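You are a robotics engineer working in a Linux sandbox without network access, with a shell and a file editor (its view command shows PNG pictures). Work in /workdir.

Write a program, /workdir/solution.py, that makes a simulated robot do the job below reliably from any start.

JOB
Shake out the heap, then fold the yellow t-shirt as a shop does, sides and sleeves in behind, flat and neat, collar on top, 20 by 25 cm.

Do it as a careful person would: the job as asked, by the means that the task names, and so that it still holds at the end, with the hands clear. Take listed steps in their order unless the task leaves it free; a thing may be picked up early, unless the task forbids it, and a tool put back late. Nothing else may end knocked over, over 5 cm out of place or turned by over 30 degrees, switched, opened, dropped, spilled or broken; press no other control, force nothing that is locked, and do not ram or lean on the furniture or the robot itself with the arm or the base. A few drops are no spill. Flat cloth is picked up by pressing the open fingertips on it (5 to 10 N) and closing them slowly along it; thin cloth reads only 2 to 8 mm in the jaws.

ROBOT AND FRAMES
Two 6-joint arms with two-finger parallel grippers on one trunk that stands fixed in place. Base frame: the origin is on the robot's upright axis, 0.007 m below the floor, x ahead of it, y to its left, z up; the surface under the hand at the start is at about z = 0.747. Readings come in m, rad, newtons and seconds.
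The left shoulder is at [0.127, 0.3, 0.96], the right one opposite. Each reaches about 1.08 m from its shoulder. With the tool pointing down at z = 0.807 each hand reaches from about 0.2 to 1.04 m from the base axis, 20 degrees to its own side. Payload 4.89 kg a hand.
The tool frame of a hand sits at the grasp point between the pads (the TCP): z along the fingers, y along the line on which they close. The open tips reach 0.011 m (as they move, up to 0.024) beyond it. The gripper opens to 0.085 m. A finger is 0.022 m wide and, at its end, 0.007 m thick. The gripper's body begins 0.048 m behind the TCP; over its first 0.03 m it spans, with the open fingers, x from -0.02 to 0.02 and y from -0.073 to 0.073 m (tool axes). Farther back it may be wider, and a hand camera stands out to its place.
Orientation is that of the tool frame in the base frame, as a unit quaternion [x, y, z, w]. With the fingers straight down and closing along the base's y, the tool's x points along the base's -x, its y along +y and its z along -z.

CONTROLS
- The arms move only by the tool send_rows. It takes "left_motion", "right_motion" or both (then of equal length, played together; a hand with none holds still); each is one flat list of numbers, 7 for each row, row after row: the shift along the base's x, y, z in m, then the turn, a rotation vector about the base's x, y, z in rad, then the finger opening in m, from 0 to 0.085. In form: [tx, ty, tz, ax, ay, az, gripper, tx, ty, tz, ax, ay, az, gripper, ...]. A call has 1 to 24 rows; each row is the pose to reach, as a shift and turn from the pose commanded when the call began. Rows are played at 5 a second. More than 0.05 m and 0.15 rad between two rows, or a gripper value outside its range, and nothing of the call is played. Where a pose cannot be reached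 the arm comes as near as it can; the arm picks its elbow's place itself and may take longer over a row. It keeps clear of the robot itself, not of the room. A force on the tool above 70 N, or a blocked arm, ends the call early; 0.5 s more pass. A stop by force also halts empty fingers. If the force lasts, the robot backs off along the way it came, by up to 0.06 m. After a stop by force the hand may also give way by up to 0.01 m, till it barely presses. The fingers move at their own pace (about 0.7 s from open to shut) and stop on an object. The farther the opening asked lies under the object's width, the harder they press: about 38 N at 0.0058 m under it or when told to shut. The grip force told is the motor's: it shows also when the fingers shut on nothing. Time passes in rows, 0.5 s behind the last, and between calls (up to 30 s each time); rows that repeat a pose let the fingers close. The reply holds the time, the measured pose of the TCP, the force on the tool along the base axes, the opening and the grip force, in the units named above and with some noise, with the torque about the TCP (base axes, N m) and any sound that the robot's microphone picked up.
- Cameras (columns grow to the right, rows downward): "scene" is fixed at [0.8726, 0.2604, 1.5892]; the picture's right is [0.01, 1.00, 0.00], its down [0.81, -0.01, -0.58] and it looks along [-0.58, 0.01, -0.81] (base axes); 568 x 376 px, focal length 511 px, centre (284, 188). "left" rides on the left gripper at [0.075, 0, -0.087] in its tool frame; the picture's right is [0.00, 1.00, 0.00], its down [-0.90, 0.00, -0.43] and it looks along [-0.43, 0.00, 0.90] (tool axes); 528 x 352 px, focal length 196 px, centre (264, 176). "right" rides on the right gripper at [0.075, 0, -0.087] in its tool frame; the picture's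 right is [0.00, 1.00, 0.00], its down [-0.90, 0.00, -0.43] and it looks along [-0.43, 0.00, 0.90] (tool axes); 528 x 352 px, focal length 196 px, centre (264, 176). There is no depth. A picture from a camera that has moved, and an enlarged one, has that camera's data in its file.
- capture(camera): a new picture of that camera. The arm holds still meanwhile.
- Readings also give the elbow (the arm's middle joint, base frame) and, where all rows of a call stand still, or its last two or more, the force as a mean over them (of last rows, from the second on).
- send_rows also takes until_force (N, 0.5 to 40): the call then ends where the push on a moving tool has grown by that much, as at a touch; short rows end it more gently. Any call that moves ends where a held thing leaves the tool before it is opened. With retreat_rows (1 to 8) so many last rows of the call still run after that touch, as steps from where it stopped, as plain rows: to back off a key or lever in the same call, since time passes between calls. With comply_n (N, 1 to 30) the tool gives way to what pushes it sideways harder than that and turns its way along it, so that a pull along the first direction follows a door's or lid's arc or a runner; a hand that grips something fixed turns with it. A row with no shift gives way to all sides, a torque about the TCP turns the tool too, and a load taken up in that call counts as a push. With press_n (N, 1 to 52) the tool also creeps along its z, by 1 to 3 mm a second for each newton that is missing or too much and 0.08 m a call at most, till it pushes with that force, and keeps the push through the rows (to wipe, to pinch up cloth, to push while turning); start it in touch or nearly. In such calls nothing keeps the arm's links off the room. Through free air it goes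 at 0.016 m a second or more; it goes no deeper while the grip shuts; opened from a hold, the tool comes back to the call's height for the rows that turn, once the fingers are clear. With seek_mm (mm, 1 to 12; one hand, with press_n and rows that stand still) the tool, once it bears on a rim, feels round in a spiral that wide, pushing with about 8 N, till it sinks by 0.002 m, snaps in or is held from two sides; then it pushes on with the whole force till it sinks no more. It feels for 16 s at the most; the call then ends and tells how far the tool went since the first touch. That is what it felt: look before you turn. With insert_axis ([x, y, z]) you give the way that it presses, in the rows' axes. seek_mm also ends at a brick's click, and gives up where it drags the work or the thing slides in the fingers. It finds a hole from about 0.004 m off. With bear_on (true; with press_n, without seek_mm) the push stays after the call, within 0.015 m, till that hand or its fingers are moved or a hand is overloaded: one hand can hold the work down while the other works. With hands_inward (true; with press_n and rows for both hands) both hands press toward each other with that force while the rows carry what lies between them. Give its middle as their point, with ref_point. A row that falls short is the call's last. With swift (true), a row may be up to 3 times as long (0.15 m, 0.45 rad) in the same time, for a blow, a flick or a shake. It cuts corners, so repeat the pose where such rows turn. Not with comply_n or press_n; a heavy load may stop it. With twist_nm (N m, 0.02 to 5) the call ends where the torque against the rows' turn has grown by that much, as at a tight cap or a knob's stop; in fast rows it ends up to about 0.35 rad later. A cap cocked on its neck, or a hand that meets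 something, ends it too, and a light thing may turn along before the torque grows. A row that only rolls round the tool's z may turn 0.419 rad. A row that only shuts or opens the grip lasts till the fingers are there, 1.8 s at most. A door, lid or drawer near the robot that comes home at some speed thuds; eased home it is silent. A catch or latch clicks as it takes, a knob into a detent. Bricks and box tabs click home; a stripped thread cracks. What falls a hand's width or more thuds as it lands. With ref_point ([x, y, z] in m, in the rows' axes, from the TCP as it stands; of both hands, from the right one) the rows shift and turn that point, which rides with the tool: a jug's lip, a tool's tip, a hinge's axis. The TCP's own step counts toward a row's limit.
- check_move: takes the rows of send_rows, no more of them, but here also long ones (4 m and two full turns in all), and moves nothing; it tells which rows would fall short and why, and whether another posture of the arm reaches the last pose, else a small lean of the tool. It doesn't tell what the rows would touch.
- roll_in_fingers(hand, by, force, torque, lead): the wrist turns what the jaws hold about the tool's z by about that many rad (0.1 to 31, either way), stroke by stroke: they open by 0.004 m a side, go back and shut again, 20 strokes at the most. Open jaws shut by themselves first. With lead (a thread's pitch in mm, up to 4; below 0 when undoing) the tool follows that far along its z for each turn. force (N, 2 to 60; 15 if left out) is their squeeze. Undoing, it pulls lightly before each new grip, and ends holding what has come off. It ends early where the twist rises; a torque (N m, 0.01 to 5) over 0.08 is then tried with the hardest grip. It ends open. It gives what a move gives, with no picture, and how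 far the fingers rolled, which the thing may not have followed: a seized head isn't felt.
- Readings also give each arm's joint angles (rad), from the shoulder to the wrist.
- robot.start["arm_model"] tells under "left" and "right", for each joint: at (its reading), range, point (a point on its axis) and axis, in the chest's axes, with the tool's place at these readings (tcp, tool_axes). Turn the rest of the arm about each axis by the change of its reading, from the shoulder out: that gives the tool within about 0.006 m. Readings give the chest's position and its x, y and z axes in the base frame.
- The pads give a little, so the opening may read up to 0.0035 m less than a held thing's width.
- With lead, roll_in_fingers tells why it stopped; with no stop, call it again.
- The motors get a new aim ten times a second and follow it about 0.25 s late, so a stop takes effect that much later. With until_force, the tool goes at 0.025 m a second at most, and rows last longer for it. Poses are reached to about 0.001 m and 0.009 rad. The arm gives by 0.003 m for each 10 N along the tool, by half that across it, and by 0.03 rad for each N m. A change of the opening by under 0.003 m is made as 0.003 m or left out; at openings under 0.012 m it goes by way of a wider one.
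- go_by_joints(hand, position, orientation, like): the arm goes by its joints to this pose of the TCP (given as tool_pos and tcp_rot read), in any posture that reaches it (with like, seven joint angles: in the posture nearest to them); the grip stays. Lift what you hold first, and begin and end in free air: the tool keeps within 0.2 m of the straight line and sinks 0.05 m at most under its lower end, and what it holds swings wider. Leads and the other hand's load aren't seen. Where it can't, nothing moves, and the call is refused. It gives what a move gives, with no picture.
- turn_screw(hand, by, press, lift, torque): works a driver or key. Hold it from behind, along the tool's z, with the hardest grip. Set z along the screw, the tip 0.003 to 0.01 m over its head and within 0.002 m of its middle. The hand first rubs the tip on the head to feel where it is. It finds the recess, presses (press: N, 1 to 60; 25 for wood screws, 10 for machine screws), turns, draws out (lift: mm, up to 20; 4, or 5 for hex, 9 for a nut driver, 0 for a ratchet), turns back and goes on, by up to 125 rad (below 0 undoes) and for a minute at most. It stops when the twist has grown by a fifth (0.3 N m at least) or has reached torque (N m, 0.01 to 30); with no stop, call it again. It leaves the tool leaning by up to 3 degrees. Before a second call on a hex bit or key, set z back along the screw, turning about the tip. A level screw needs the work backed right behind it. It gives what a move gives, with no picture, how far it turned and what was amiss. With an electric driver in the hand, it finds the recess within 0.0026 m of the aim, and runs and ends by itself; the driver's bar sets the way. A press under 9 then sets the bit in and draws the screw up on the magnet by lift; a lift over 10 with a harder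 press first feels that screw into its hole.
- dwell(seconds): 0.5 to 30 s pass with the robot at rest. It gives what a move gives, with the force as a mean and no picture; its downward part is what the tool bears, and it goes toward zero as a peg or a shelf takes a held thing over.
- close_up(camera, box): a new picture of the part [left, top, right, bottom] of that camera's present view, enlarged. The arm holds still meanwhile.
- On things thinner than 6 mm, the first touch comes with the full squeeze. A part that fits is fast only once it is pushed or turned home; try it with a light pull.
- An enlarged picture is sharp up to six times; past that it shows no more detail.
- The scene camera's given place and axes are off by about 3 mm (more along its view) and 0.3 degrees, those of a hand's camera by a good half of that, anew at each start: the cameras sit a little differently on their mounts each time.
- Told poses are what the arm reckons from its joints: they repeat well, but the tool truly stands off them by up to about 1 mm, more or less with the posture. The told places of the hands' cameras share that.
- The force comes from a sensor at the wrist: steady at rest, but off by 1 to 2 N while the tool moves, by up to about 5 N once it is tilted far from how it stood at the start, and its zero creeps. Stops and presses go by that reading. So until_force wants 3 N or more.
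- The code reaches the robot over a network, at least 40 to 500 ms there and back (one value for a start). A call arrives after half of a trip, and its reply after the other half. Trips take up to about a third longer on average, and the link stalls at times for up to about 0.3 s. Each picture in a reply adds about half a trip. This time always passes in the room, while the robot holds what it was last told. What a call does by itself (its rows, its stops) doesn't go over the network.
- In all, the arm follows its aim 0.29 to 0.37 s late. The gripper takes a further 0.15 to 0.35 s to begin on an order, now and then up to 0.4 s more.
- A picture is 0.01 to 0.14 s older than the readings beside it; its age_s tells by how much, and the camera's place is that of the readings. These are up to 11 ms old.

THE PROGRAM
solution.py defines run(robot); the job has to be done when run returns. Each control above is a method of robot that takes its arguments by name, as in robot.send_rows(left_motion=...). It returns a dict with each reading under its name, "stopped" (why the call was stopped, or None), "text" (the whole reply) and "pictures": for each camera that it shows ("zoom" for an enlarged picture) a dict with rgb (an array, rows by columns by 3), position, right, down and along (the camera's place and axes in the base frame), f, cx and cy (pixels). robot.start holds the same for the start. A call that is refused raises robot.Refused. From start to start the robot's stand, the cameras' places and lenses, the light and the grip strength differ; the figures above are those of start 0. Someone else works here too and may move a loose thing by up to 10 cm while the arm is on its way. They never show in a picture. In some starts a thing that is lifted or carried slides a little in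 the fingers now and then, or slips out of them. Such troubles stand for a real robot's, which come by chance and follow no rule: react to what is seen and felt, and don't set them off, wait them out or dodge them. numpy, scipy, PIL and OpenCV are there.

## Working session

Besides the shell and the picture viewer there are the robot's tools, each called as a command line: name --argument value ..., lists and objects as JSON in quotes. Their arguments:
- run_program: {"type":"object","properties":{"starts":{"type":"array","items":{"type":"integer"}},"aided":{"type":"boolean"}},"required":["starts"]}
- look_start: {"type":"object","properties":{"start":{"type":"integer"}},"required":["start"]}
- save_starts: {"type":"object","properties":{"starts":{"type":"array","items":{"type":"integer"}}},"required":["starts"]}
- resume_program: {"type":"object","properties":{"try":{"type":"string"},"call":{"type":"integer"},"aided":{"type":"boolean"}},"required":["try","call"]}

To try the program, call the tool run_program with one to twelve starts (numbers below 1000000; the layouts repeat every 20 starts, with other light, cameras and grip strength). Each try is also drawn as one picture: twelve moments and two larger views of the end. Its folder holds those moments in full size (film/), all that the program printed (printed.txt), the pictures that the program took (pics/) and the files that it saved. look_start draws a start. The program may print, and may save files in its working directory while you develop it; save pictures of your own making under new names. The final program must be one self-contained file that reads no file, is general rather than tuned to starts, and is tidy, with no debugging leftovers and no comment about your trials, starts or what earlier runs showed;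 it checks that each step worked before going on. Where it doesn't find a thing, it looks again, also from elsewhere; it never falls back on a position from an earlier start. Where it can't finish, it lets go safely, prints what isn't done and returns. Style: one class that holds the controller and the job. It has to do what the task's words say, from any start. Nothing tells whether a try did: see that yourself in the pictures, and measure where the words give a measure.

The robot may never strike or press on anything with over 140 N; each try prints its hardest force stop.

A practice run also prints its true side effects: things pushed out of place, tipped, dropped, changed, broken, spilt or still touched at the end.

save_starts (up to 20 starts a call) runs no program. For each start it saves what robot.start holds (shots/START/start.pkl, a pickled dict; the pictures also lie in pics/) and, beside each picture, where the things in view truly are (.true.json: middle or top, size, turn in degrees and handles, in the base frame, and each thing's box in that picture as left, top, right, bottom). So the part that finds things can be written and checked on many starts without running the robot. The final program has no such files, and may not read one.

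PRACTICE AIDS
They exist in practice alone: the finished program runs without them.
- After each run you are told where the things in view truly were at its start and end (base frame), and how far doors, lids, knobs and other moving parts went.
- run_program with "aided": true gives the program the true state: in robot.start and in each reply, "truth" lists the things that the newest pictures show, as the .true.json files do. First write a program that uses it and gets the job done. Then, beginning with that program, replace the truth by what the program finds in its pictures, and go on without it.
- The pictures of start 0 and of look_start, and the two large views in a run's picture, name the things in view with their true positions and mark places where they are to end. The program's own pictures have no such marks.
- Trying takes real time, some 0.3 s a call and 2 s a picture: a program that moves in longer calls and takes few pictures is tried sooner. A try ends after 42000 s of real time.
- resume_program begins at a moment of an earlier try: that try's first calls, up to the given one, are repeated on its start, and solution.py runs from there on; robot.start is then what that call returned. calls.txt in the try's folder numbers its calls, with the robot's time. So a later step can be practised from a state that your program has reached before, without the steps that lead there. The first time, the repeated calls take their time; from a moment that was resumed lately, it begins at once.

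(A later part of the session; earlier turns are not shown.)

View /workdir/dev/o.png

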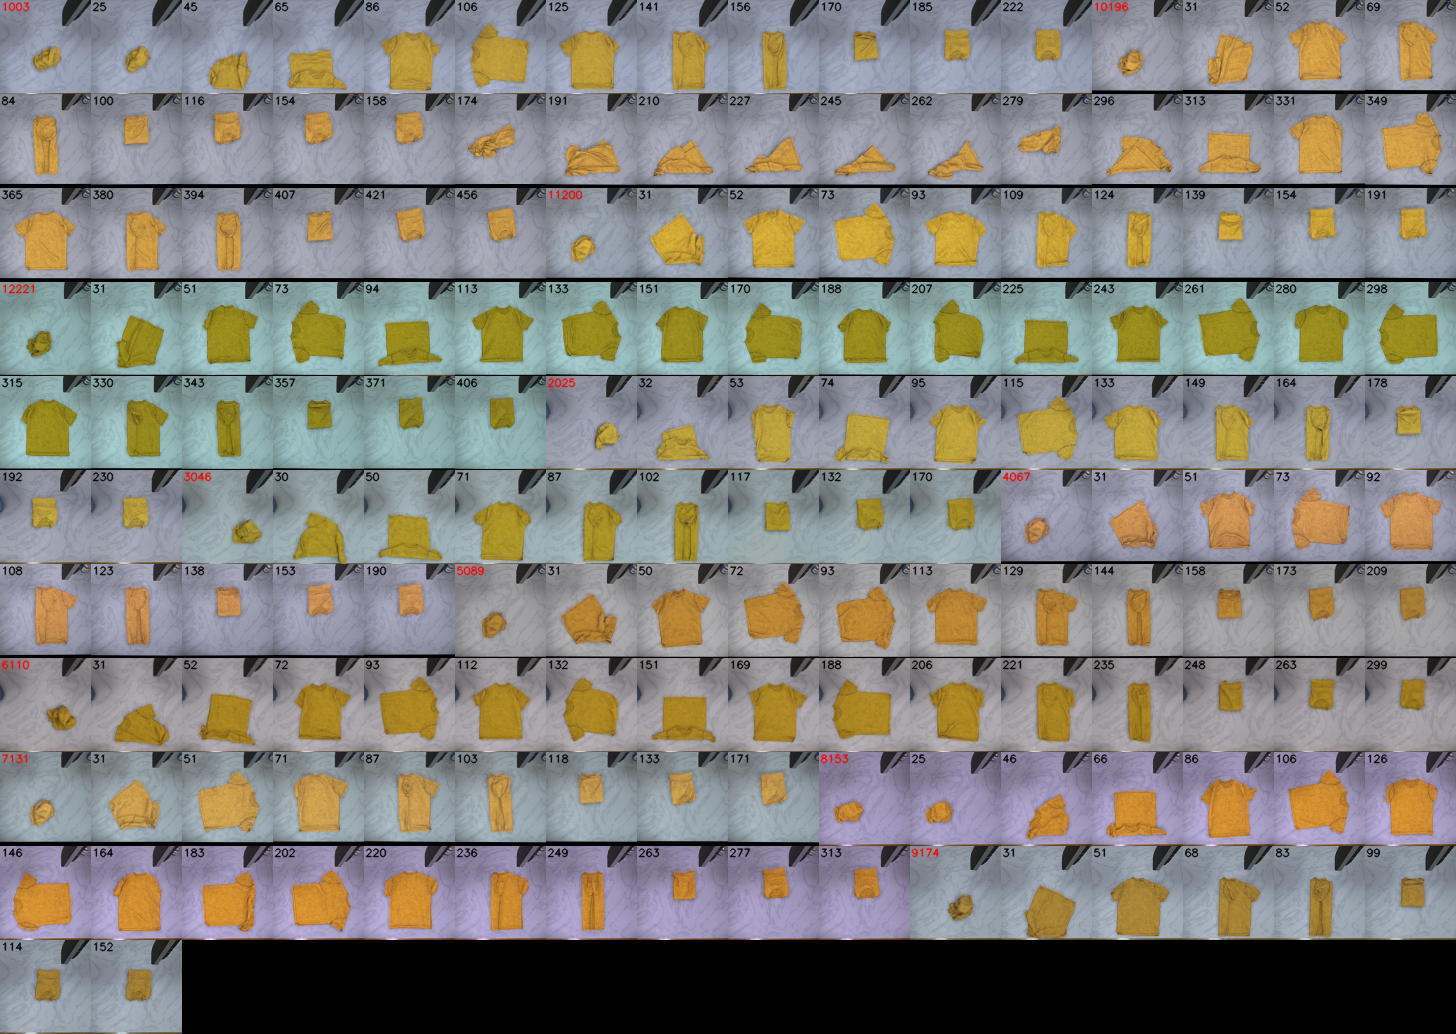

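```bash
cd /workdir && cmp solution.py dev/final_022.py && echo identical && python3 -m py_compile solution.py && echo compiles && grep -c '^class ' solution.py && grep -nE 'truth|open\(|pickle|imwrite|\.save\(' solution.py; wc -l solution.py
```

```text
identical
compiles
1
624:    def plan_for_open(self, lie, face_up):
732:                plan = self.plan_for_open(lie, face_up)
903 solution.py
```

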